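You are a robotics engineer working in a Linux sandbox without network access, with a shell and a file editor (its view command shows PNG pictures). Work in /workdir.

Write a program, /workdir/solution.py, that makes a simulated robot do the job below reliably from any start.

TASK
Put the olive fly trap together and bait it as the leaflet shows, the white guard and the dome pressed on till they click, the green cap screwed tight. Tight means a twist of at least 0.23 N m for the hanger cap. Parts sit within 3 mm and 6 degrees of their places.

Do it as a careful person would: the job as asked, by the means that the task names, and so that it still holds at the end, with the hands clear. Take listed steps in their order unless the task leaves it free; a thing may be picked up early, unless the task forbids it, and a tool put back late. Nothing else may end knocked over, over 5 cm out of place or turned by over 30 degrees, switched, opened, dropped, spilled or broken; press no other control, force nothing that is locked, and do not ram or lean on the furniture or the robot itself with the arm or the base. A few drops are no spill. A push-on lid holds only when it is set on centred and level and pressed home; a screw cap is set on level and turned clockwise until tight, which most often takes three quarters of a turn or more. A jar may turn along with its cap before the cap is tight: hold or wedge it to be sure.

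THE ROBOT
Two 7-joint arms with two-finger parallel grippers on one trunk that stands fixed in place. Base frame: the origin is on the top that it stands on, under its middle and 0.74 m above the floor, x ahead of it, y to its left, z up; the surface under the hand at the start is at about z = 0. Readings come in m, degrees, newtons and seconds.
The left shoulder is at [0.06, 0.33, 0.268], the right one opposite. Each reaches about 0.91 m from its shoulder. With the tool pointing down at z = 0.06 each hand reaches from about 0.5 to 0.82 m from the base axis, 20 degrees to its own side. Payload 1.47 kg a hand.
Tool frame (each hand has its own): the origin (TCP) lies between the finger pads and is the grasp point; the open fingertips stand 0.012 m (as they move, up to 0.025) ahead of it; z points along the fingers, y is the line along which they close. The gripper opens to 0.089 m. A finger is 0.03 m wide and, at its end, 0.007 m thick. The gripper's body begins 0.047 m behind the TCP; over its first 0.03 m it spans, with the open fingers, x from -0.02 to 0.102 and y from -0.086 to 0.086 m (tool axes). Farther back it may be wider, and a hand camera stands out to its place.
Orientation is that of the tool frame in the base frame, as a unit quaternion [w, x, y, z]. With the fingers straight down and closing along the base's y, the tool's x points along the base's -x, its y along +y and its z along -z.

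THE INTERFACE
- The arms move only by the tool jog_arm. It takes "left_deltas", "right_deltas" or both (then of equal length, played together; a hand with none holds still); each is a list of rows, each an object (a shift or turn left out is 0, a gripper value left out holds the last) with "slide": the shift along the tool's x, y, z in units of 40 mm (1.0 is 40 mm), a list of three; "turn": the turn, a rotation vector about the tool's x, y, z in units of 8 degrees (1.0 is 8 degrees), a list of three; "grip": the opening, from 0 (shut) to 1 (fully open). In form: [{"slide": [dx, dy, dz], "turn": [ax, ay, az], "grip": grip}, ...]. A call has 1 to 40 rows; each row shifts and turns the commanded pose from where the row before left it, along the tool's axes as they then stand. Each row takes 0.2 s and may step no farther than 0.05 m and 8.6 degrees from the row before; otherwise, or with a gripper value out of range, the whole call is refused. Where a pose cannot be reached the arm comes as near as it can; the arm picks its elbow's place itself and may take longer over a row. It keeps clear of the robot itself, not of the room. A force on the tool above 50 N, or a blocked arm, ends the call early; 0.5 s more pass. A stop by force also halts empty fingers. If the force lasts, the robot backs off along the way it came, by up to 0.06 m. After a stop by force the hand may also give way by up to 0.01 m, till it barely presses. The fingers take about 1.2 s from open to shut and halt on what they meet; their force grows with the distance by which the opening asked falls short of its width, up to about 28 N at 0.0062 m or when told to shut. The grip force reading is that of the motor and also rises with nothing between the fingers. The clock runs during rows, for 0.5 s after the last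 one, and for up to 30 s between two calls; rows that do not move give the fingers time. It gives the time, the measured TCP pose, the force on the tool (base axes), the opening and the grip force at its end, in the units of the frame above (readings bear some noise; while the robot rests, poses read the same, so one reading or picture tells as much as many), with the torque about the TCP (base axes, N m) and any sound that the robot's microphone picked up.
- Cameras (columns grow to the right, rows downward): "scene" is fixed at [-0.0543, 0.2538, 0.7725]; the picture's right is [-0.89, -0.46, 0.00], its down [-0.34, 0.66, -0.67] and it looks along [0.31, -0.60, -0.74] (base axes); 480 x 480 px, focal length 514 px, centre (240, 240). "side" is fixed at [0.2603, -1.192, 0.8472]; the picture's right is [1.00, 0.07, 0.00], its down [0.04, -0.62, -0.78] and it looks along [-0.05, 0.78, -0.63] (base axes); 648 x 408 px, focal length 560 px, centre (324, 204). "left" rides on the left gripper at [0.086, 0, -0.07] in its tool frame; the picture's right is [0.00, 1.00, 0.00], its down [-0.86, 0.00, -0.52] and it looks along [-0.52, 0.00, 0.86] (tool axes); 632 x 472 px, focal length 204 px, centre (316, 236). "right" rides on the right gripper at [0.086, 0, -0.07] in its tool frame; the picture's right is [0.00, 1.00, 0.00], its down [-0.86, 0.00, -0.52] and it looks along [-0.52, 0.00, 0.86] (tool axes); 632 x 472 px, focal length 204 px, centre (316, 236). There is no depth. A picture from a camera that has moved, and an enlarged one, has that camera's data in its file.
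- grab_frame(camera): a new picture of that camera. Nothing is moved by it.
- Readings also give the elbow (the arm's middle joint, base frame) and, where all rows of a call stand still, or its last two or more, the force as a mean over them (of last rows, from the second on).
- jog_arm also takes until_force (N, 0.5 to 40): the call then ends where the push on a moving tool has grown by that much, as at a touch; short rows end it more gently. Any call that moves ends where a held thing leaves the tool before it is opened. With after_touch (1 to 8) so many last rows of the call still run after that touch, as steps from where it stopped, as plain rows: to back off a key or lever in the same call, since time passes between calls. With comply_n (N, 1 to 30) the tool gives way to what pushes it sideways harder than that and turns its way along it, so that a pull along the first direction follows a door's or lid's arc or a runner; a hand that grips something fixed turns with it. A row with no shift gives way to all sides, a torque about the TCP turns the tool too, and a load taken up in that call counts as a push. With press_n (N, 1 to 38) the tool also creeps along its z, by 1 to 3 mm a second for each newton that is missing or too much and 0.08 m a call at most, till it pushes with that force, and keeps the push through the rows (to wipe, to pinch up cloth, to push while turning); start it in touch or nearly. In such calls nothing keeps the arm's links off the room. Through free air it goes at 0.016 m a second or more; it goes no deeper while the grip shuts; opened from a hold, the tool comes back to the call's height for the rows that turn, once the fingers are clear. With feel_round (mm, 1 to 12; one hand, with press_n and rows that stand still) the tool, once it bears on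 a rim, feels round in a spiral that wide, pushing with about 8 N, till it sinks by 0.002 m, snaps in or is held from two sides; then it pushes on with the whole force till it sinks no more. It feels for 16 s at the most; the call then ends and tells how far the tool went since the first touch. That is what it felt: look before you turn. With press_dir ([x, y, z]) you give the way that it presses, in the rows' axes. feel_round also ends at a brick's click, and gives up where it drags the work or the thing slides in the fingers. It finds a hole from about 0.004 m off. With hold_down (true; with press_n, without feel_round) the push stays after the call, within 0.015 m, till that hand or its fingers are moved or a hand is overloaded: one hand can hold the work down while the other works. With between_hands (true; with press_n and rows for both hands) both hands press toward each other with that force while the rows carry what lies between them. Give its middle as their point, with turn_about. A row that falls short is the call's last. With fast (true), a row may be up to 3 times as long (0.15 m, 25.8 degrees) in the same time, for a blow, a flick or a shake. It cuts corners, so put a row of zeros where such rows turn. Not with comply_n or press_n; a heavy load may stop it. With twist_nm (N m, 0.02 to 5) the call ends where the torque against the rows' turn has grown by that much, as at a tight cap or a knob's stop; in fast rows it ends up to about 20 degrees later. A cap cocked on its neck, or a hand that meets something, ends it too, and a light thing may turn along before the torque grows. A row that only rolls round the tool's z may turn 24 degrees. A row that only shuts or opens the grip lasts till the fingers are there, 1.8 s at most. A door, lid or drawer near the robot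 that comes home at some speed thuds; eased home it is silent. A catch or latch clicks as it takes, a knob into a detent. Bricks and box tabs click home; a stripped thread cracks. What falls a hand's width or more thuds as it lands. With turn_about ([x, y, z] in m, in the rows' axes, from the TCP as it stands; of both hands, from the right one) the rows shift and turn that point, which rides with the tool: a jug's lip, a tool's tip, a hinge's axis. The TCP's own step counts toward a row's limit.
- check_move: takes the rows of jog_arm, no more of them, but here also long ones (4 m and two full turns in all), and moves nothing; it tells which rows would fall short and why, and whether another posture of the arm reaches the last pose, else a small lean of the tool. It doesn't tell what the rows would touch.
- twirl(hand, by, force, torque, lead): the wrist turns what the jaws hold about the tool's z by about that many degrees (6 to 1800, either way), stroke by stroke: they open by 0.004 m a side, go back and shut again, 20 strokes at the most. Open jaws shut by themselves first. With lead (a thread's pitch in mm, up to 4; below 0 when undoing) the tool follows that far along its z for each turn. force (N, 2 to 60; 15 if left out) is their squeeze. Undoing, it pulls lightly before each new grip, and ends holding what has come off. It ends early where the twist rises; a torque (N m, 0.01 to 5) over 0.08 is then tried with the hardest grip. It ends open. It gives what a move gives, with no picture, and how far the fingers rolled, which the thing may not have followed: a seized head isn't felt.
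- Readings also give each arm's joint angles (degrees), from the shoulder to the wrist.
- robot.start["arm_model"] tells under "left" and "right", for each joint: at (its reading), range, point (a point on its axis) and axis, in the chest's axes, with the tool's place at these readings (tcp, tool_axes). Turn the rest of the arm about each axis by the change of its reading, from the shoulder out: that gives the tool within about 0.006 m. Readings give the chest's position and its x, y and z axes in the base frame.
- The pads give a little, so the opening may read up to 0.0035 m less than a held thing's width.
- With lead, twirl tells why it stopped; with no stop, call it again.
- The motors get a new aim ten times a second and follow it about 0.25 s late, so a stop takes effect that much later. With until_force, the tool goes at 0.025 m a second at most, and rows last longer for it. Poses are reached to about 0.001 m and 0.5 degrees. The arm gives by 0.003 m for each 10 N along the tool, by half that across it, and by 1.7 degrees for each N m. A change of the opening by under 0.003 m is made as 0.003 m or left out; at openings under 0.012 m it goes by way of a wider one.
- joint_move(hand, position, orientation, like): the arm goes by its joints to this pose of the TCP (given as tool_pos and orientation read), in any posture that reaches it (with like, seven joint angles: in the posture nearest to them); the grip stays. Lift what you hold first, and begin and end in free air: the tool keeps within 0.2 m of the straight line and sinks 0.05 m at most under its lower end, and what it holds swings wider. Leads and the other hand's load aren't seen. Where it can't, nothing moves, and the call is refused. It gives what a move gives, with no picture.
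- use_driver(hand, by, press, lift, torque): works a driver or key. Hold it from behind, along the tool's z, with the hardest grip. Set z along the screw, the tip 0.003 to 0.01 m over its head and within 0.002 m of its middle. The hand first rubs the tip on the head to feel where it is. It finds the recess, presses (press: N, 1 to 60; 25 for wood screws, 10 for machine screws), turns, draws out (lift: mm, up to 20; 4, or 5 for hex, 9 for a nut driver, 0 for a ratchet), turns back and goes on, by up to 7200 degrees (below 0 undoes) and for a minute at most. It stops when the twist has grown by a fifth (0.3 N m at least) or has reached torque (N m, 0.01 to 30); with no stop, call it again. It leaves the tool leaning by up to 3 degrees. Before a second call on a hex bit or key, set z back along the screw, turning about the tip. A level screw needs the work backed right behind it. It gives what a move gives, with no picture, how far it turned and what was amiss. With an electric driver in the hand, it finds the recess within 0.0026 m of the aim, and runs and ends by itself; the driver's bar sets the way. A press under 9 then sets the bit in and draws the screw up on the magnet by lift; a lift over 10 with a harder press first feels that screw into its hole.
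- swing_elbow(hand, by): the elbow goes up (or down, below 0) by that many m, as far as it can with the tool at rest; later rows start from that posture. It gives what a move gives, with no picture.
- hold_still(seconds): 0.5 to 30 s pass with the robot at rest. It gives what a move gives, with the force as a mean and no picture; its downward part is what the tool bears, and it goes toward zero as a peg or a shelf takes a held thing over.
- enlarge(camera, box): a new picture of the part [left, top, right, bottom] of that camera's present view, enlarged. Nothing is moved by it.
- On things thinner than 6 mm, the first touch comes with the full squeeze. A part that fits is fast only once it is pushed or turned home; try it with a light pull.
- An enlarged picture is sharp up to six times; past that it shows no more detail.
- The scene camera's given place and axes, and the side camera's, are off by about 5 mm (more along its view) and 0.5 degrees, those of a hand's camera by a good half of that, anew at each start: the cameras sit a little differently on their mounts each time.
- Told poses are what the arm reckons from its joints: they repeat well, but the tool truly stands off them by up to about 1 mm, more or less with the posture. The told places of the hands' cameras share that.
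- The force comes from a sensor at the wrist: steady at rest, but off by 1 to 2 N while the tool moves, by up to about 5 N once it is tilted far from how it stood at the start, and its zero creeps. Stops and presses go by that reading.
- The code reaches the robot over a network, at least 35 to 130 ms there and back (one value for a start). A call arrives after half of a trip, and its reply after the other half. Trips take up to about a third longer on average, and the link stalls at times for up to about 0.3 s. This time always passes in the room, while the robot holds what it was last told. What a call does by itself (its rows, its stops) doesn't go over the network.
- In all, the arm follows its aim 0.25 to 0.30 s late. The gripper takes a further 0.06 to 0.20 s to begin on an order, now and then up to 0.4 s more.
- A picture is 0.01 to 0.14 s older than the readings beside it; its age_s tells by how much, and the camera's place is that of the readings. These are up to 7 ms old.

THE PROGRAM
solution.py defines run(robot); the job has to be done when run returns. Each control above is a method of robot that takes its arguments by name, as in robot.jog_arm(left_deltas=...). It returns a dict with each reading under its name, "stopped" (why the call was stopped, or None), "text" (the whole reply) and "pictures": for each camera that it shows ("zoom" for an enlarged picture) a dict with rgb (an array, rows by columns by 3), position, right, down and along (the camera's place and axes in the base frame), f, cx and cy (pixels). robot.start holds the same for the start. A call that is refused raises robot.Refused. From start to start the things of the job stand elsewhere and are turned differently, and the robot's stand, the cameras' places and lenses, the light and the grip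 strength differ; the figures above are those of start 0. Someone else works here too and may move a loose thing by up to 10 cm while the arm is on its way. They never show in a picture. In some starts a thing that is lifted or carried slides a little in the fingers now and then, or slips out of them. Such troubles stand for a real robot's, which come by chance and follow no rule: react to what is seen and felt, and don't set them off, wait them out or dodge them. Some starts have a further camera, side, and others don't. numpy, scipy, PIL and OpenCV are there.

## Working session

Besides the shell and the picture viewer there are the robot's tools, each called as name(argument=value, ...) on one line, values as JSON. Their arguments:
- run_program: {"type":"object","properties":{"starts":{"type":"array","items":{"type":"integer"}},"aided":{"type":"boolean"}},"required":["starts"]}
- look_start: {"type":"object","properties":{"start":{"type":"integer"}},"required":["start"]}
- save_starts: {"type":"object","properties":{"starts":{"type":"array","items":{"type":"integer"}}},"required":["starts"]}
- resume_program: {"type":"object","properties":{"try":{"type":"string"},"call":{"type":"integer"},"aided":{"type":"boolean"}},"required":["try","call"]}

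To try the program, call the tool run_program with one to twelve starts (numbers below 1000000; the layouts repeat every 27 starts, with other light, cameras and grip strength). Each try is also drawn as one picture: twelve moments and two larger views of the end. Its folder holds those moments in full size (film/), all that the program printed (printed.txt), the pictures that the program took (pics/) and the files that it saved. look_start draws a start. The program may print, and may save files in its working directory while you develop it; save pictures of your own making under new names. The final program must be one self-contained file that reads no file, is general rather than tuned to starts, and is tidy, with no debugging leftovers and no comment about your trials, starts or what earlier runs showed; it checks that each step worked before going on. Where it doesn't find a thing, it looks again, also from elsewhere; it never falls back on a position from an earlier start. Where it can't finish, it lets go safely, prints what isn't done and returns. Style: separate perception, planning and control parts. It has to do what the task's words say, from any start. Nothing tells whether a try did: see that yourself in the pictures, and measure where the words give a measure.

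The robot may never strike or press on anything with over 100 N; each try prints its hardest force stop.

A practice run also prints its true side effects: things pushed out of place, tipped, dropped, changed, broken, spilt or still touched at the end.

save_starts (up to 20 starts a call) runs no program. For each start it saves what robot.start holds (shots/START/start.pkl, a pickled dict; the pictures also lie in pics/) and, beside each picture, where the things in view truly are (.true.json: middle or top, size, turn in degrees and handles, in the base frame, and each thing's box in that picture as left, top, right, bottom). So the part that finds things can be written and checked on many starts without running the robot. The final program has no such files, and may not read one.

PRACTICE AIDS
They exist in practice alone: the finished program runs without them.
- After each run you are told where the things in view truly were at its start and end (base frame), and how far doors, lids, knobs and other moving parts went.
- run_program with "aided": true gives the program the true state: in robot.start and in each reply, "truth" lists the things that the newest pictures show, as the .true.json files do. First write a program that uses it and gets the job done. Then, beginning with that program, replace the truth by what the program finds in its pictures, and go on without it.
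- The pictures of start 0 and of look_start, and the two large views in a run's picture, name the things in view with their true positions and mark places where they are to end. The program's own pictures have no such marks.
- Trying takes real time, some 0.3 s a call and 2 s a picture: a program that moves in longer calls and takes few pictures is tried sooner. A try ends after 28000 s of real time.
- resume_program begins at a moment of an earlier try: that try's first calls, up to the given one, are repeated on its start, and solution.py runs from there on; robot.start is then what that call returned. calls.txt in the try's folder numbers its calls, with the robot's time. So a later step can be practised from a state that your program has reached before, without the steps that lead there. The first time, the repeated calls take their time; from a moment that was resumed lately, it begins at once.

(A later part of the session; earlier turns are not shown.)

View /workdir/runs/024_start0/film.png

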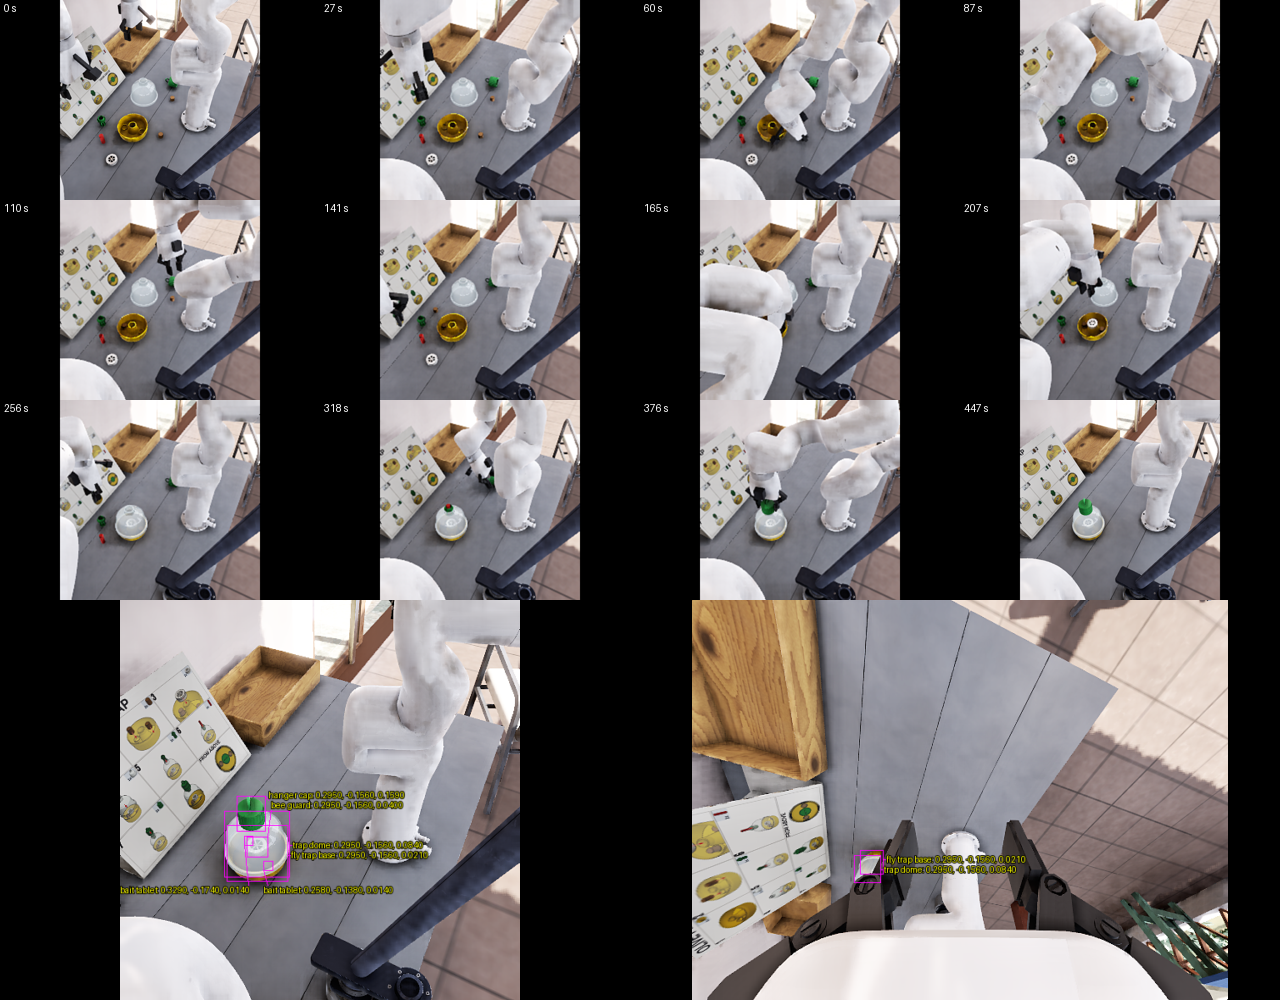

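```bash
cd /workdir && grep -v "^ *[0-9.]* [lr] " runs/024_start0/trace.txt | cut -c1-190
```

```text
     #6 take_stock  -> None  base at [274.0, -156.0, 21.0] tilt 0 h 10; dome at [333.0, -350.0, 54.0] tilt 0 h 0; hanger cap at [238.0, -487.0, 25.0] tilt 90 h 9; lure cage at [412.0, -123.0
     #6 glance  -> False  tablet [1.6, 1.3, 0.0] turn 0
     #7 watch tablet -> False  tablet [-0.6, -0.4, 0.0] turn 0
     #8 refine tablet -> None  tablet [-0.5, -0.6, 0.0] turn 0
     #9 hold tablet -> same  
     #10 glance  -> False  
     #11 watch tablet -> False  tablet [-0.3, 0.7, 0.0] turn 0
     #12 refine tablet -> None  tablet [-0.1, 0.1, 0.0] turn 0
     #13 hold tablet -> same  
     #14 watch base -> False  base [-0.4, -0.2, 0.0] turn 1
     #15 sits tablet -> True  base [-0.0, 0.5, 0.0] turn 0
     #16 glance  -> False  
     #17 watch tablet -> False  tablet [-1.2, 0.2, 0.0] turn 0
     #18 refine tablet -> None  tablet [-0.4, 0.2, 0.0] turn 0
     #19 hold tablet -> same  
     #20 glance  -> False  
     #21 watch tablet -> False  tablet [0.6, 0.3, 0.0] turn 0
     #22 refine tablet -> None  tablet [0.0, -0.2, 0.0] turn 0
     #23 hold tablet -> same  
     #24 watch base -> False  base [1.0, 0.2, 0.0] turn 0
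     #25 sits tablet -> True  base [-0.4, -0.6, 0.0] turn 0
     #26 glance  -> False  
     #27 watch bee guard -> False  bee guard [-0.6, -0.3, 0.0] turn 0
     #28 refine bee guard -> None  bee guard [-0.2, 0.2, 0.0] turn 0
     #29 hold bee guard -> same  
     #30 watch base -> False  base [0.0, 0.5, 0.0] turn 0
     #31 sits bee guard -> True  base [2.0, -5.1, 0.0] turn 0
     #32 glance  -> False  
     #33 watch dome -> False  dome [-1.0, 0.4, 0.0] turn 0
     #34 refine dome -> None  dome [-0.1, 0.1, 0.0] turn 0
     #35 hold dome -> same  
     #36 watch base -> False  base [0.3, -0.5, 0.0] turn 0
     #37 sits dome -> True  base [3.2, 2.1, 0.0] turn 0
     #38 glance  -> False  
     #39 watch lure cage -> False  lure cage [-1.6, -0.3, 0.0] turn 0
     #40 refine lure cage -> None  lure cage [-0.1, -0.1, 0.0] turn 0
     #41 hold lure cage -> same  
     #42 watch base -> False  base [-0.1, 0.4, 0.0] turn 0
     #43 sits lure cage -> True  base [-0.4, 0.1, 0.0] turn 0
     #44 glance  -> False  
     #45 watch scent lure -> False  scent lure [0.5, 0.3, 0.0] turn 0
     #46 refine scent lure -> None  scent lure [-0.1, 0.1, 0.0] turn 0
     #47 hold scent lure -> same  
     #48 watch base -> False  base [0.1, 0.6, 0.0] turn 0
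     #49 sits scent lure -> True  base [0.4, -0.6, 0.0] turn 0
     #50 glance  -> False  
     #51 watch hanger cap -> False  hanger cap [-0.8, 0.3, 0.0] turn 1
     #52 refine hanger cap -> None  
     #52 hold hanger cap -> same  
     #53 glance  -> False  hanger cap [-1.6, -1.6, 0.0] turn 0
     #54 watch hanger cap -> False  hanger cap [0.9, 0.9, 0.0] turn 0
     #55 refine hanger cap -> None  hanger cap [0.2, 0.3, 0.0] turn 0
     #56 hold hanger cap -> same  
     #57 watch base -> False  base [-0.3, -0.2, 0.0] turn 0
The cap took a twist of 0.36 N m.
     #58 sits hanger cap -> True  base [-4.4, -4.9, 0.0] turn 0
The trap is put together and baited.
real 511 cpu 45 pictures 59
```

run_program(starts=[2,3,4,5,6,7,8,9,10,11,12,13])

```text
start 2: the program ran to its end; ended at 369 s after 281 calls; force stops 0; side effects: none; picture: runs/025_start2/film.png
truly, at the start (base frame, m): fly trap base middle [0.213, -0.051, 0.021], turned 149.0 degrees; bait tablet middle [0.056, -0.231, 0.01], turned -179.0 degrees; bait tablet middle [0.441, 0.184, 0.01], turned -138.0 degrees; lure cage middle [0.292, 0.18, 0.024], turned -49.0 degrees; scent lure middle [0.385, -0.045, 0.026], turned 142.0 degrees; bee guard middle [0.344, 0.048, 0.007], turned 87.0 degrees; trap dome middle [0.278, -0.249, 0.054], turned -74.0 degrees; hanger cap middle [0.234, -0.416, 0.025], turned -145.0 degrees; fly trap leaflet middle [0.564, -0.119, 0.133], turned -90.0 degrees
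truly, at the end (base frame, m): fly trap base middle [0.213, -0.047, 0.021], turned 149.0 degrees; bait tablet middle [0.248, -0.068, 0.014], turned 117.0 degrees; bait tablet middle [0.179, -0.027, 0.014], turned 25.0 degrees; lure cage middle [0.214, -0.048, 0.128], turned -63.0 degrees; scent lure middle [0.214, -0.048, 0.134], turned 115.0 degrees; bee guard middle [0.213, -0.047, 0.04], turned 42.0 degrees; trap dome middle [0.213, -0.047, 0.084], turned -149.0 degrees; hanger cap middle [0.448, -0.361, 0.025], turned -17.0 degrees; filter head middle [0.32, 0.903, 0.015], turned 0.0 degrees
lure cage: it is not where it was
hanger cap: it slipped out of the fingers
hanger cap: no hand can take it where it is
hanger cap: no hand can take it where it is
hanger cap: no hand can take it where it is
hanger cap: no hand can take it where it is
hanger cap: no hand can take it where it is
hanger cap: no hand can take it where it is
hanger cap: no hand can take it where it is
hanger cap: no hand can take it where it is
hanger cap: no hand can take it where it is
hanger cap: no hand can take it where it is
hanger cap: no hand can take it where it is
hanger cap: no hand can take it where it is
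hanger cap: no hand can take it where it is
hanger cap: no hand can take it where it is
Stopped: hanger cap did not work out. Not done: hanger cap.
real 540 cpu 49 pictures 56

start 3: the program ran to its end; ended at 577 s after 450 calls; force stops 1, the hardest at 50 N; side effects: none; picture: runs/025_start3/film.png
truly, at the start (base frame, m): fly trap base middle [0.284, 0.044, 0.021], turned -174.0 degrees; bait tablet middle [0.392, -0.047, 0.01], turned -161.0 degrees; bait tablet middle [0.159, -0.112, 0.01], turned 118.0 degrees; lure cage middle [0.156, 0.096, 0.024], turned -170.0 degrees; scent lure middle [0.213, -0.052, 0.026], turned -45.0 degrees; bee guard middle [0.252, 0.174, 0.007], turned -153.0 degrees; trap dome middle [0.221, -0.323, 0.054], turned -17.0 degrees; hanger cap middle [0.084, -0.078, 0.025], turned -73.0 degrees; fly trap leaflet middle [0.556, 0.014, 0.133], turned -90.0 degrees; right harvest box middle [0.59, -0.44, 0.038], turned -88.0 degrees
truly, at the end (base frame, m): fly trap base middle [0.297, 0.04, 0.021], turned 129.0 degrees; bait tablet middle [0.271, 0.072, 0.014], turned -104.0 degrees; bait tablet middle [0.323, 0.009, 0.014], turned 83.0 degrees; lure cage middle [0.296, 0.04, 0.128], turned 57.0 degrees; scent lure middle [0.297, 0.039, 0.134], turned -114.0 degrees; bee guard middle [0.297, 0.04, 0.04], turned 106.0 degrees; trap dome middle [0.297, 0.04, 0.084], turned -103.0 degrees; hanger cap middle [0.297, 0.04, 0.159], turned -45.0 degrees
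tablet: it slipped out of the fingers
tablet: it slipped out of the fingers
hanger cap: it is not where it was
hanger cap: it is not where it was
hanger cap: things are not where they were
hanger cap: it slipped out of the fingers
The cap took a twist of 0.36 N m.
The trap is put together and baited.
real 818 cpu 59 pictures 87

start 4: the program ran to its end; ended at 337 s after 264 calls; force stops 0; side effects: none; picture: runs/025_start4/film.png
truly, at the start (base frame, m): fly trap base middle [0.226, -0.081, 0.021], turned 178.0 degrees; bait tablet middle [0.388, -0.102, 0.01], turned 7.0 degrees; bait tablet middle [0.205, 0.099, 0.01], turned -21.0 degrees; lure cage middle [0.149, -0.272, 0.024], turned 3.0 degrees; scent lure middle [0.116, -0.001, 0.026], turned 35.0 degrees; bee guard middle [0.319, 0.046, 0.007], turned 92.0 degrees; trap dome middle [0.317, -0.281, 0.054], turned -80.0 degrees; hanger cap middle [0.367, -0.486, 0.025], turned -163.0 degrees; fly trap leaflet middle [0.556, -0.213, 0.133], turned -83.0 degrees; left harvest box middle [0.59, 0.24, 0.038], turned -92.0 degrees
truly, at the end (base frame, m): fly trap base middle [0.231, -0.082, 0.021], turned 178.0 degrees; bait tablet middle [0.271, -0.082, 0.014], turned 125.0 degrees; bait tablet middle [0.19, -0.08, 0.014], turned -98.0 degrees; lure cage middle [0.231, -0.082, 0.128], turned 3.0 degrees; scent lure middle [0.231, -0.081, 0.134], turned 35.0 degrees; bee guard middle [0.231, -0.082, 0.04], turned 32.0 degrees; trap dome middle [0.231, -0.082, 0.084], turned -35.0 degrees; hanger cap middle [0.423, -0.519, 0.025], turned -11.0 degrees; filter head middle [0.32, 0.803, 0.015], turned 0.0 degrees; drain plate middle [0.15, 0.889, 0.006], turned 0.0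 degrees; feed plate middle [0.33, 0.889, 0.006], turned 0.0 degrees
tablet: it does not show in its place
hanger cap: it slipped out of the fingers
hanger cap: no hand can take it where it is
hanger cap: no hand can take it where it is
hanger cap: no hand can take it where it is
hanger cap: no hand can take it where it is
hanger cap: no hand can take it where it is
hanger cap: no hand can take it where it is
hanger cap: no hand can take it where it is
hanger cap: no hand can take it where it is
hanger cap: no hand can take it where it is
hanger cap: no hand can take it where it is
hanger cap: no hand can take it where it is
hanger cap: no hand can take it where it is
hanger cap: no hand can take it where it is
hanger cap: no hand can take it where it is
hanger cap: no hand can take it where it is
Stopped: hanger cap did not work out. Not done: hanger cap.
real 499 cpu 45 pictures 55

start 5: the program ran to its end; ended at 374 s after 326 calls; force stops 0; side effects: none; picture: runs/025_start5/film.png
truly, at the start (base frame, m): fly trap base middle [0.189, 0.013, 0.021], turned 173.0 degrees; bait tablet middle [0.179, 0.145, 0.01], turned 30.0 degrees; bait tablet middle [0.419, 0.224, 0.01], turned -7.0 degrees; lure cage middle [0.229, 0.317, 0.024], turned 8.0 degrees; scent lure middle [0.308, 0.187, 0.026], turned -68.0 degrees; bee guard middle [0.381, 0.064, 0.007], turned 107.0 degrees; trap dome middle [0.295, -0.208, 0.054], turned 154.0 degrees; hanger cap middle [0.258, -0.379, 0.025], turned -148.0 degrees; fly trap leaflet middle [0.598, -0.001, 0.133], turned -94.0 degrees; left harvest box middle [0.59, 0.44, 0.038], turned -92.0 degrees
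truly, at the end (base frame, m): fly trap base middle [0.19, 0.013, 0.021], turned 173.0 degrees; bait tablet middle [0.15, 0.018, 0.014], turned 9.0 degrees; bait tablet middle [0.229, 0.008, 0.014], turned 1.0 degrees; lure cage middle [0.19, 0.013, 0.128], turned -21.0 degrees; scent lure middle [0.19, 0.014, 0.134], turned -23.0 degrees; bee guard middle [0.19, 0.013, 0.04], turned -177.0 degrees; trap dome middle [0.19, 0.013, 0.084], turned -176.0 degrees; hanger cap middle [0.4, -0.079, 0.033], turned -150.0 degrees; fly trap leaflet middle [0.598, -0.001, 0.133], turned -94.0 degrees; right harvest box middle [0.59, -0.44, 0.038], turned -88.0 degrees
row 1 (right hand): the arm was blocked (arm near the robot's body); the commanded pose is now the measured one
hanger cap: the arm stopped in row 1 (right hand): the arm was blocked (arm near the robot's body); the commanded pose is now the measured one
backing off: the arm stopped in row 1 (right hand): the arm was blocked (arm near the robot's body); the commanded pose is now the measured one
hanger cap: the arm stopped in row 1 (right hand): the arm was blocked (arm near the robot's body); the commanded pose is now the measured one
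backing off: the arm stopped in row 1 (right hand): the arm was blocked (arm near the robot's body); the commanded pose is now the measured one
hanger cap: the arm stopped in row 1 (right hand): the arm was blocked (arm near the robot's body); the commanded pose is now the measured one
backing off: the arm stopped in row 1 (right hand): the arm was blocked (arm near the robot's body); the commanded pose is now the measured one
hanger cap: the arm stopped in row 1 (right hand): the arm was blocked (arm near the robot's body); the commanded pose is now the measured one
backing off: the arm stopped in row 1 (right hand): the arm was blocked (arm near the robot's body); the commanded pose is now the measured one
Stopped: hanger cap did not work out. Not done: hanger cap.
withdrawing: the arm stopped in row 1 (right hand): the arm was blocked (arm near the robot's body); the commanded pose is now the measured one
backing off: the arm stopped in row 1 (right hand): the arm was blocked (arm near the robot's body); the commanded pose is now the measured one
withdrawing: the arm stopped in row 1 (right hand): the arm was blocked (arm near the robot's body); the commanded pose is now the measured one
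backing off: the arm stopped in row 1 (right hand): the arm was blocked (arm near the robot's body); the commanded pose is now the measured one
withdrawing: the arm stopped in row 1 (right hand): the arm was blocked (arm near the robot's body); the commanded pose is now the measured one
backing off: the arm stopped in row 1 (right hand): the arm was blocked (arm near the robot's body); the commanded pose is now the measured one
withdrawing: the arm stopped in row 1 (right hand): the arm was blocked (arm near the robot's body); the commanded pose is now the measured one
backing off: the arm stopped in row 1 (right hand): the arm was blocked (arm near the robot's body); the commanded pose is now the measured one
real 530 cpu 47 pictures 55

start 6: the program crashed; ended at 84 s after 44 calls; force stops 0; side effects: none; picture: runs/025_start6/film.png
truly, at the start (base frame, m): fly trap base middle [0.22, 0.171, 0.021], turned 89.0 degrees; bait tablet middle [0.108, 0.147, 0.01], turned 102.0 degrees; bait tablet middle [0.272, 0.363, 0.01], turned -136.0 degrees; lure cage middle [0.104, 0.2, 0.024], turned -43.0 degrees; scent lure middle [0.052, 0.198, 0.026], turned 141.0 degrees; bee guard middle [0.208, 0.373, 0.007], turned 72.0 degrees; trap dome middle [0.158, -0.024, 0.054], turned -10.0 degrees; hanger cap middle [0.169, -0.184, 0.025], turned -5.0 degrees; fly trap leaflet middle [0.545, 0.144, 0.133], turned -94.0 degrees; left harvest box middle [0.54, 0.59, 0.038], turned -92.0 degrees
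truly, at the end (base frame, m): fly trap base middle [0.22, 0.171, 0.021], turned 89.0 degrees; bait tablet middle [0.108, 0.147, 0.01], turned 102.0 degrees; bait tablet middle [0.341, 0.27, 0.01], turned -106.0 degrees; lure cage middle [0.104, 0.2, 0.024], turned -43.0 degrees; scent lure middle [0.052, 0.198, 0.026], turned 141.0 degrees; bee guard middle [0.208, 0.373, 0.007], turned 72.0 degrees; trap dome middle [0.158, -0.024, 0.054], turned -10.0 degrees; hanger cap middle [0.169, -0.184, 0.025], turned -5.0 degrees; fly trap leaflet middle [0.545, 0.144, 0.133], turned -94.0 degrees; left harvest box middle [0.54, 0.59, 0.038], turned -92.0 degrees
real 231 cpu 35 pictures 10
Traceback (most recent call last):
  File "solution.py", line 2047, in run
    try: Job(robot).run()
         ~~~~~~~~~~~~~~^^
  File "solution.py", line 1567, in run
    self.retry(self.step.shape.name, self.mount)
    ~~~~~~~~~~^^^^^^^^^^^^^^^^^^^^^^^^^^^^^^^^^^
  File "solution.py", line 1579, in retry
    if action():
       ~~~~~~^^
  File "solution.py", line 1593, in mount
    elif not self.bring():
             ~~~~~~~~~~^^
  File "solution.py", line 1754, in bring
    self.take_something()
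    ~~~~~~~~~~~~~~~~~~~^^
  File "solution.py", line 1771, in take_something
    for thing in [self.world.base] * self.trap_stands_badly() + [part] + self.world.neighbours(part):
                 ~~~~~~~~~~~~~~~~~~^~~~~~~~~~~~~~~~~~~~~~~~~~
TypeError: can't multiply sequence by non-int of type 'numpy.bool'

start 7: the program ran to its end; ended at 487 s after 355 calls; force stops 0; side effects: none; picture: runs/025_start7/film.png
truly, at the start (base frame, m): fly trap base middle [0.155, -0.14, 0.021], turned 43.0 degrees; bait tablet middle [0.4, -0.019, 0.01], turned -114.0 degrees; bait tablet middle [0.334, -0.188, 0.01], turned -118.0 degrees; lure cage middle [0.197, 0.031, 0.024], turned -167.0 degrees; scent lure middle [0.132, -0.008, 0.026], turned -114.0 degrees; bee guard middle [0.369, -0.311, 0.007], turned -92.0 degrees; trap dome middle [0.207, -0.447, 0.054], turned -112.0 degrees; hanger cap middle [0.377, -0.538, 0.025], turned -77.0 degrees; fly trap leaflet middle [0.569, -0.265, 0.133], turned -82.0 degrees; right harvest box middle [0.59, -0.69, 0.038], turned -88.0 degrees; left harvest box middle [0.59, 0.19, 0.038], turned -92.0 degrees
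truly, at the end (base frame, m): fly trap base middle [0.32, 0.186, 0.021], turned -34.0 degrees; bait tablet middle [0.287, 0.208, 0.014], turned 79.0 degrees; bait tablet middle [0.353, 0.163, 0.014], turned -154.0 degrees; lure cage middle [0.32, 0.186, 0.128], turned 116.0 degrees; scent lure middle [0.32, 0.187, 0.134], turned 120.0 degrees; bee guard middle [0.32, 0.186, 0.04], turned -49.0 degrees; trap dome middle [0.32, 0.186, 0.084], turned -84.0 degrees; hanger cap middle [0.32, 0.186, 0.158], turned -116.0 degrees; filter head middle [0.32, 0.753, 0.015], turned 0.0 degrees; drain plate middle [0.15, 0.839, 0.006], turned 0.0 degrees; feed plate middle [0.33, 0.839, 0.006], turned 0.0 degrees
The cap took a twist of 0.40 N m.
The trap is put together and baited.
real 707 cpu 54 pictures 57

start 8: the program ran to its end; ended at 432 s after 1088 calls; force stops 0; side effects: trap guard is still touched; picture: runs/025_start8/film.png
truly, at the start (base frame, m): fly trap base middle [0.262, -0.257, 0.021], turned -92.0 degrees; bait tablet middle [0.225, -0.142, 0.01], turned 160.0 degrees; bait tablet middle [0.208, -0.06, 0.01], turned 101.0 degrees; lure cage middle [0.388, -0.165, 0.024], turned 156.0 degrees; scent lure middle [0.458, -0.109, 0.026], turned -51.0 degrees; bee guard middle [0.114, -0.229, 0.007], turned -130.0 degrees; trap dome middle [0.241, -0.438, 0.054], turned 86.0 degrees; hanger cap middle [0.428, -0.436, 0.025], turned 132.0 degrees; fly trap leaflet middle [0.597, -0.274, 0.133], turned -90.0 degrees; left harvest box middle [0.59, 0.19, 0.038], turned -92.0 degrees; right harvest box middle [0.59, -0.69, 0.038], turned -88.0 degrees
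truly, at the end (base frame, m): fly trap base middle [0.312, 0.17, 0.021], turned -107.0 degrees; bait tablet middle [0.324, 0.21, 0.014], turned 129.0 degrees; bait tablet middle [0.3, 0.132, 0.014], turned 114.0 degrees; lure cage middle [0.388, -0.165, 0.024], turned 156.0 degrees; scent lure middle [0.458, -0.109, 0.026], turned -51.0 degrees; bee guard middle [0.158, -0.309, 0.01], turned -127.0 degrees; trap dome middle [0.241, -0.438, 0.054], turned 86.0 degrees; hanger cap middle [0.428, -0.436, 0.025], turned 132.0 degrees; fly trap leaflet middle [0.597, -0.274, 0.133], turned -90.0 degrees
bee guard: it is not where it was
bee guard: things are not where they were
bee guard: there is no spot to put it down on
backing off: the arm fell short
bee guard: there is no spot to put it down on
backing off: the arm fell short
bee guard: there is no spot to put it down on
backing off: the arm fell short
bee guard: there is no spot to put it down on
backing off: the arm fell short
bee guard: there is no spot to put it down on
backing off: the arm fell short
bee guard: there is no spot to put it down on
backing off: the arm fell short
bee guard: there is no spot to put it down on
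backing off: the arm fell short
bee guard: there is no spot to put it down on
backing off: the arm fell short
bee guard: there is no spot to put it down on
backing off: the arm fell short
bee guard: there is no spot to put it down on
backing off: the arm fell short
bee guard: there is no spot to put it down on
backing off: the arm fell short
bee guard: there is no spot to put it down on
backing off: the arm fell short
bee guard: there is no spot to put it down on
backing off: the arm fell short
bee guard: there is no spot to put it down on
backing off: the arm fell short
Stopped: bee guard did not work out. Not done: bee guard, dome, lure cage, scent lure, hanger cap.
withdrawing: there is no spot to put it down on
backing off: the arm fell short
withdrawing: there is no spot to put it down on
backing off: the arm fell short
withdrawing: there is no spot to put it down on
backing off: the arm fell short
withdrawing: there is no spot to put it down on
backing off: the arm fell short
real 1015 cpu 182 pictures 28

start 9: the program crashed; ended at 27 s after 23 calls; force stops 0; side effects: none; picture: runs/025_start9/film.png
truly, at the start (base frame, m): fly trap base middle [0.302, -0.26, 0.021], turned 179.0 degrees; bait tablet middle [0.129, -0.133, 0.01], turned -98.0 degrees; bait tablet middle [0.14, -0.22, 0.01], turned -49.0 degrees; lure cage middle [0.283, -0.096, 0.024], turned -121.0 degrees; scent lure middle [0.254, -0.169, 0.026], turned 94.0 degrees; bee guard middle [0.2, -0.079, 0.007], turned -66.0 degrees; trap dome middle [0.261, -0.426, 0.054], turned -4.0 degrees; hanger cap middle [0.202, -0.624, 0.025], turned 16.0 degrees; fly trap leaflet middle [0.524, -0.256, 0.133], turned -84.0 degrees; right harvest box middle [0.54,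 -0.69, 0.038], turned -88.0 degrees; left harvest box middle [0.54, 0.19, 0.038], turned -92.0 degrees
truly, at the end (base frame, m): fly trap base middle [0.302, -0.26, 0.021], turned 179.0 degrees; bait tablet middle [0.129, -0.133, 0.01], turned -98.0 degrees; bait tablet middle [0.14, -0.22, 0.01], turned -49.0 degrees; lure cage middle [0.283, -0.096, 0.024], turned -121.0 degrees; scent lure middle [0.254, -0.169, 0.026], turned 94.0 degrees; bee guard middle [0.2, -0.079, 0.007], turned -66.0 degrees; trap dome middle [0.261, -0.426, 0.054], turned -4.0 degrees; hanger cap middle [0.202, -0.624, 0.025], turned 16.0 degrees; filter head middle [0.27, 0.753, 0.015], turned 0.0 degrees; drain plate middle [0.1, 0.839, 0.006], turned 0.0 degrees; feed plate middle [0.28, 0.839, 0.006], turned 0.0 degrees; fly trap leaflet middle [0.524, -0.256, 0.133], turned -84.0 degrees
real 165 cpu 29 pictures 6
Traceback (most recent call last):
  File "solution.py", line 2047, in run
    try: Job(robot).run()
         ~~~~~~~~~~~~~~^^
  File "solution.py", line 1567, in run
    self.retry(self.step.shape.name, self.mount)
    ~~~~~~~~~~^^^^^^^^^^^^^^^^^^^^^^^^^^^^^^^^^^
  File "solution.py", line 1579, in retry
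    if action():
       ~~~~~~^^
  File "solution.py", line 1593, in mount
    elif not self.bring():
             ~~~~~~~~~~^^
  File "solution.py", line 1754, in bring
    self.take_something()
    ~~~~~~~~~~~~~~~~~~~^^
  File "solution.py", line 1771, in take_something
    for thing in [self.world.base] * self.trap_stands_badly() + [part] + self.world.neighbours(part):
                 ~~~~~~~~~~~~~~~~~~^~~~~~~~~~~~~~~~~~~~~~~~~~
TypeError: can't multiply sequence by non-int of type 'numpy.bool'

start 10: the program ran to its end; ended at 521 s after 402 calls; force stops 0; side effects: none; picture: runs/025_start10/film.png
truly, at the start (base frame, m): fly trap base middle [0.18, 0.084, 0.021], turned 52.0 degrees; bait tablet middle [0.239, 0.355, 0.01], turned 111.0 degrees; bait tablet middle [0.24, 0.274, 0.01], turned 15.0 degrees; lure cage middle [0.382, 0.461, 0.024], turned 66.0 degrees; scent lure middle [0.32, 0.224, 0.026], turned -105.0 degrees; bee guard middle [0.322, 0.139, 0.007], turned 171.0 degrees; trap dome middle [0.365, -0.114, 0.054], turned -23.0 degrees; hanger cap middle [0.21, -0.294, 0.025], turned 39.0 degrees; fly trap leaflet middle [0.614, 0.111, 0.133], turned -89.0 degrees; left harvest box middle [0.59, 0.54, 0.038], turned -92.0 degrees
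truly, at the end (base frame, m): fly trap base middle [0.189, 0.079, 0.021], turned 4.0 degrees; bait tablet middle [0.149, 0.076, 0.014], turned 36.0 degrees; bait tablet middle [0.229, 0.082, 0.014], turned -57.0 degrees; lure cage middle [0.189, 0.079, 0.128], turned -133.0 degrees; scent lure middle [0.19, 0.079, 0.134], turned -93.0 degrees; bee guard middle [0.189, 0.079, 0.04], turned 93.0 degrees; trap dome middle [0.189, 0.079, 0.084], turned 58.0 degrees; hanger cap middle [0.189, 0.079, 0.158], turned 121.0 degrees
tablet: it slipped out of the fingers
dome: it slipped out of the fingers
dome: it slipped out of the fingers
hanger cap: it slipped out of the fingers
hanger cap: it is not where it was
The cap took a twist of 0.38 N m.
The trap is put together and baited.
real 756 cpu 58 pictures 79

start 11: the program ran to its end; ended at 543 s after 388 calls; force stops 0; side effects: none; picture: runs/025_start11/film.png
truly, at the start (base frame, m): fly trap base middle [0.221, -0.221, 0.021], turned -32.0 degrees; bait tablet middle [0.198, 0.027, 0.01], turned 140.0 degrees; bait tablet middle [0.03, -0.089, 0.01], turned -89.0 degrees; lure cage middle [0.067, 0.1, 0.024], turned -48.0 degrees; scent lure middle [0.199, -0.095, 0.026], turned 85.0 degrees; bee guard middle [0.052, -0.179, 0.007], turned -113.0 degrees; trap dome middle [0.282, -0.414, 0.054], turned 104.0 degrees; hanger cap middle [0.018, -0.462, 0.025], turned -121.0 degrees; fly trap leaflet middle [0.554, -0.131, 0.133], turned -93.0 degrees; right harvest box middle [0.54, -0.59, 0.038], turned -88.0 degrees
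truly, at the end (base frame, m): fly trap base middle [0.325, -0.174, 0.021], turned -96.0 degrees; bait tablet middle [0.321, -0.213, 0.014], turned 45.0 degrees; bait tablet middle [0.329, -0.133, 0.014], turned 129.0 degrees; lure cage middle [0.325, -0.173, 0.128], turned -128.0 degrees; scent lure middle [0.325, -0.172, 0.134], turned 76.0 degrees; bee guard middle [0.325, -0.174, 0.04], turned -144.0 degrees; trap dome middle [0.325, -0.174, 0.084], turned 10.0 degrees; hanger cap middle [0.325, -0.174, 0.159], turned 73.0 degrees; filter head middle [0.27, 0.853, 0.015], turned 0.0 degrees
tablet: it does not show in its place
bee guard: it slipped out of the fingers
bee guard: it does not show in its place
hanger cap: it slipped out of the fingers
The cap took a twist of 0.34 N m.
The trap is put together and baited.
real 792 cpu 75 pictures 71

start 12: the program ran to its end; ended at 885 s after 799 calls; force stops 0; side effects: none; picture: runs/025_start12/film.png
truly, at the start (base frame, m): fly trap base middle [0.272, 0.183, 0.021], turned -87.0 degrees; bait tablet middle [0.222, 0.355, 0.01], turned -116.0 degrees; bait tablet middle [0.415, 0.128, 0.01], turned -156.0 degrees; lure cage middle [0.38, 0.277, 0.024], turned 7.0 degrees; scent lure middle [0.367, 0.35, 0.026], turned 84.0 degrees; bee guard middle [0.162, 0.192, 0.007], turned 117.0 degrees; trap dome middle [0.174, -0.043, 0.054], turned 140.0 degrees; hanger cap middle [0.18, -0.205, 0.025], turned 178.0 degrees; fly trap leaflet middle [0.548, 0.104, 0.133], turned -88.0 degrees; left harvest box middle [0.59, 0.54, 0.038], turned -92.0 degrees
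truly, at the end (base frame, m): fly trap base middle [0.3, 0.104, 0.021], turned -28.0 degrees; bait tablet middle [0.335, 0.084, 0.014], turned -114.0 degrees; bait tablet middle [0.265, 0.124, 0.014], turned -39.0 degrees; lure cage middle [0.301, 0.104, 0.128], turned 47.0 degrees; scent lure middle [0.302, 0.104, 0.134], turned 158.0 degrees; bee guard middle [0.3, 0.104, 0.04], turned -4.0 degrees; trap dome middle [0.3, 0.104, 0.084], turned -146.0 degrees; hanger cap middle [0.163, 0.101, 0.022], turned 61.0 degrees
tablet: it slipped out of the fingers
hanger cap: it slipped out of the fingers
hanger cap: it slipped out of the fingers
hanger cap: it is not where it was
hanger cap: things are not where they were
hanger cap: the fingers did not close on it as they should
hanger cap: it is not where it was
hanger cap: it is not where it was
hanger cap: it is not where it was
hanger cap: it is not where it was
Stopped: hanger cap did not work out. Not done: hanger cap.
real 1140 cpu 76 pictures 166

start 13: the program ran to its end; ended at 650 s after 379 calls; force stops 0; side effects: none; picture: runs/025_start13/film.png
truly, at the start (base frame, m): fly trap base middle [0.234, -0.216, 0.021], turned -147.0 degrees; bait tablet middle [0.197, -0.049, 0.01], turned -108.0 degrees; bait tablet middle [0.323, -0.338, 0.01], turned 170.0 degrees; lure cage middle [0.376, -0.135, 0.024], turned 165.0 degrees; scent lure middle [0.29, -0.099, 0.026], turned -32.0 degrees; bee guard middle [0.279, 0.036, 0.007], turned 17.0 degrees; trap dome middle [0.164, -0.469, 0.054], turned -177.0 degrees; hanger cap middle [0.293, -0.415, 0.025], turned -85.0 degrees; fly trap leaflet middle [0.59, -0.217, 0.133], turned -96.0 degrees; right harvest box middle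 [0.59, -0.64, 0.038], turned -88.0 degrees; left harvest box middle [0.59, 0.24, 0.038], turned -92.0 degrees
truly, at the end (base frame, m): fly trap base middle [0.31, 0.171, 0.021], turned -132.0 degrees; bait tablet middle [0.337, 0.2, 0.014], turned -180.0 degrees; bait tablet middle [0.323, -0.338, 0.01], turned 170.0 degrees; lure cage middle [0.376, -0.135, 0.024], turned 165.0 degrees; scent lure middle [0.29, -0.099, 0.026], turned -32.0 degrees; bee guard middle [0.279, 0.036, 0.007], turned 17.0 degrees; trap dome middle [0.164, -0.469, 0.054], turned -177.0 degrees; hanger cap middle [0.401, -0.731, 0.033], turned 120.0 degrees; filter head middle [0.32, 0.803, 0.015], turned 0.0 degrees; feed plate middle [0.33, 0.889, 0.006], turned 0.0 degrees
tablet: it is not where it was
tablet: no hand can take it where it is
tablet: no hand can take it where it is
tablet: no hand can take it where it is
tablet: no hand can take it where it is
tablet: no hand can take it where it is
tablet: no hand can take it where it is
tablet: no hand can take it where it is
tablet: no hand can take it where it is
tablet: no hand can take it where it is
tablet: no hand can take it where it is
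tablet: no hand can take it where it is
tablet: no hand can take it where it is
tablet: no hand can take it where it is
tablet: no hand can take it where it is
Stopped: tablet did not work out. Not done: tablet, bee guard, dome, lure cage, scent lure, hanger cap.
real 698 cpu 71 pictures 89
```

```bash
cd /workdir && for s in 2 3 4 10 11 12; do echo "== $s"; grep -B3 -A0 "slipped" runs/025_start$s/trace.txt | grep -v "^--" | cut -c1-215; done
```

```text
== 2
   348.9 r pick<take_something<bring    p[325.6, -479.9, 30.9] y  60 l 34 w68.1 F[1.4, 0.9, 0.7] Tz0.05 q3 -2 q6 46 q7 31  
   350.8 r shut<pick<take_something     p[325.6, -480.0, 30.9] y  60 l 34 w49.9 F[1.4, 1.2, 1.0] Tz0.05 q3 -2 q6 46 q7 32  
   358.4 r set_down<bring<mount         p[435.3, -366.0, 126.8] y-237 l 10 w20.5 F[1.0, 0.4, -0.2] Tz0.02 q3 16 q6 53 q7 40 stopped in row 13 (right hand): the held thing left the tool; the commanded pose is now th 
hanger cap: it slipped out of the fingers
== 3
     #19 hold tablet -> same  
     #20 watch base -> False  base [-0.3, 0.1, 0.0] turn 0
   121.1 l line_up<insert<bring         p[247.4, 39.4, 91.7] y-174 l  0 w0.0 F[0.1, 0.3, -0.4] Tz0.00 q3 -5 q6 37 q7 64 stopped in row 1 (left hand): the held thing left the tool; the commanded pose is now the  
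tablet: it slipped out of the fingers
     #25 refine tablet -> None  
   145.6 r shut<pick<take_something     p[246.9, 40.6, 41.8] y-175 l -0 w20.5 F[-0.2, 0.1, -0.5] Tz0.01 q3 5 q6 30 q7 60  
   149.6 r set_down<bring<mount         p[306.1, 153.6, 81.2] y-159 l -0 w0.0 F[0.0, 0.2, 0.0] Tz0.01 q3 4 q6 45 q7 44 stopped in row 10 (right hand): the held thing left the tool; the commanded pose is now th 
tablet: it slipped out of the fingers
   463.8 r pick<take_something<bring    p[378.0, -240.6, 29.6] y  57 l 40 w67.6 F[-0.3, 0.3, 0.2] Tz-0.02 q3 -6 q6 32 q7 28  
   465.8 r shut<pick<take_something     p[378.0, -240.6, 29.7] y  57 l 40 w49.9 F[-0.4, 0.2, 0.4] Tz-0.02 q3 -6 q6 32 q7 28  
   472.2 r set_down<bring<mount         p[371.7, -101.3, 64.6] y-168 l-39 w24.8 F[-0.4, -0.4, -0.2] Tz0.04 q3 24 q6 17 q7 143 stopped in row 25 (right hand): the held thing left the tool; the commanded pose is now t
hanger cap: it slipped out of the fingers
== 4
     #53 refine hanger cap -> None  
   321.9 r shut<pick<take_something     p[365.6, -486.8, 30.4] y  18 l 40 w50.2 F[1.2, -0.1, 0.7] Tz0.03 q3 -6 q6 33 q7 30  
   326.4 r set_down<bring<mount         p[357.7, -604.2, 68.8] y  86 l-20 w24.4 F[0.5, 0.5, 0.5] Tz-0.05 q3 -5 q6 24 q7 93 stopped in row 15 (right hand): the held thing left the tool; the commanded pose is now th 
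hanger cap: it slipped out of the fingers
== 10
   134.8 l pick<take_something<bring    p[241.1, 355.3, 30.8] y-165 l 20 w39.2 F[-0.3, -0.1, 0.2] Tz0.00 q3 -0 q6 45 q7 4  
   136.6 l shut<pick<take_something     p[240.1, 354.7, 30.8] y-165 l 20 w20.4 F[0.1, -0.2, 0.1] Tz-0.01 q3 -0 q6 46 q7 4  
   140.0 l set_down<bring<mount         p[335.0, 310.7, 56.1] y-207 l 20 w0.0 F[-0.2, 0.0, -0.1] Tz0.00 q3 8 q6 51 q7 -12 stopped in row 8 (left hand): the held thing left the tool; the commanded pose is now the  
tablet: it slipped out of the fingers
     #41 refine dome -> None  dome [0.3, 0.1, 0.0] turn 0
   259.7 l shut<pick<take_something     p[363.5, -113.5, 115.2] y  60 l  0 w39.6 F[-0.4, 0.2, 0.8] Tz0.02 q3 2 q6 49 q7 -63  
   261.4 l line_up<insert<bring         p[297.8, -78.0, 139.8] y  73 l  0 w11.5 F[-0.5, 0.0, 0.2] Tz0.01 q3 4 q6 49 q7 -47 stopped in row 5 (left hand): the held thing left the tool; the commanded pose is now the  
dome: it slipped out of the fingers
     #46 refine dome -> None  dome [0.2, 0.3, 0.0] turn 0
   277.3 l shut<pick<take_something     p[352.2, -107.2, 115.3] y  90 l  0 w39.6 F[-0.5, 0.0, 0.1] Tz0.00 q3 3 q6 49 q7 -33  
   279.1 l line_up<insert<bring         p[285.8, -68.7, 143.5] y-263 l -0 w10.4 F[-0.6, -0.1, 0.0] Tz0.01 q3 5 q6 49 q7 -22 stopped in row 5 (left hand): the held thing left the tool; the commanded pose is now the  
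dome: it slipped out of the fingers
   389.1 r pick<take_something<bring    p[210.1, -293.9, 31.3] y-141 l 34 w68.1 F[-0.1, -0.1, 0.6] Tz0.02 q3 1 q6 56 q7 -7  
   391.0 r shut<pick<take_something     p[210.1, -293.9, 31.4] y-141 l 34 w50.0 F[-0.1, -0.2, 0.8] Tz0.02 q3 1 q6 56 q7 -7  
   402.8 r set_down<bring<mount         p[400.9, 118.9, 65.4] y -75 l-40 w10.4 F[0.0, 0.0, 0.6] Tz0.01 q3 17 q6 30 q7 -117 stopped in row 24 (right hand): the held thing left the tool; the commanded pose is now th 
hanger cap: it slipped out of the fingers
== 11
   197.4 r pick<take_something<bring    p[52.0, -181.1, 31.4] y-120 l 30 w60.4 F[-0.8, 0.1, 0.1] Tz0.00 q3 5 q6 53 q7 9  
   199.3 r shut<pick<take_something     p[52.1, -181.1, 31.5] y-120 l 30 w42.2 F[-0.4, -0.1, 0.1] Tz-0.01 q3 5 q6 53 q7 9  
   203.7 r set_down<bring<mount         p[155.2, -108.9, 104.2] y-120 l 30 w21.3 F[-0.5, 0.2, -0.3] Tz-0.01 q3 -2 q6 70 q7 4 stopped in row 10 (right hand): the held thing left the tool; the commanded pose is now th
bee guard: it slipped out of the fingers
   377.0 r pick<take_something<bring    p[18.2, -461.3, 31.4] y  59 l 34 w67.6 F[-0.6, -0.3, 0.1] Tz0.02 q3 -7 q6 56 q7 5  
   379.0 r shut<pick<take_something     p[18.2, -461.4, 31.5] y  59 l 34 w50.2 F[-0.6, -0.4, 0.5] Tz0.02 q3 -7 q6 56 q7 5  
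   394.6 r set_down<bring<mount         p[149.5, -546.4, 71.3] y-246 l 13 w0.0 F[-0.3, -1.0, 0.3] Tz0.01 q3 15 q6 49 q7 -5 stopped in row 11 (right hand): the held thing left the tool; the commanded pose is now th 
hanger cap: it slipped out of the fingers
== 12
     #17 refine tablet -> None  tablet [-0.0, -0.0, 0.0] turn 0
   126.7 r shut<pick<take_something     p[417.8, 124.5, 37.5] y -60 l -0 w20.4 F[0.2, -0.2, 0.2] Tz0.00 q3 8 q6 44 q7 -64  
   129.5 r line_up<insert<bring         p[279.4, 214.7, 103.5] y -86 l  0 w0.0 F[0.3, -0.3, 0.1] Tz0.01 q3 7 q6 53 q7 -23 stopped in row 11 (right hand): the held thing left the tool; the commanded pose is now th 
tablet: it slipped out of the fingers
   444.1 l pick<take_something<bring    p[340.1, -142.4, 34.6] y  60 l  0 w68.0 F[0.4, -0.5, 0.2] Tz0.00 q3 3 q6 40 q7 -59  
   446.1 l shut<pick<take_something     p[340.5, -141.9, 34.5] y  60 l -0 w50.0 F[0.3, -0.4, 0.6] Tz0.00 q3 3 q6 40 q7 -59  
   449.0 l line_up<insert<bring         p[335.5, 46.7, 86.7] y  76 l -0 w17.2 F[0.3, -0.6, -0.2] Tz0.00 q3 -3 q6 37 q7 -58 stopped in row 11 (left hand): the held thing left the tool; the commanded pose is now the 
hanger cap: it slipped out of the fingers
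     #74 refine hanger cap -> None  hanger cap [0.2, -0.4, 0.0] turn 0
   469.9 l shut<pick<take_something     p[361.1, -11.2, 34.6] y  75 l  0 w50.0 F[0.2, -0.6, 0.4] Tz0.01 q3 1 q6 31 q7 -55  
   472.4 l line_up<insert<bring         p[334.5, 81.6, 132.1] y  81 l  0 w13.6 F[0.4, -0.6, 0.4] Tz-0.01 q3 -0 q6 45 q7 -56 stopped in row 8 (left hand): the held thing left the tool; the commanded pose is now the  
hanger cap: it slipped out of the fingers
```

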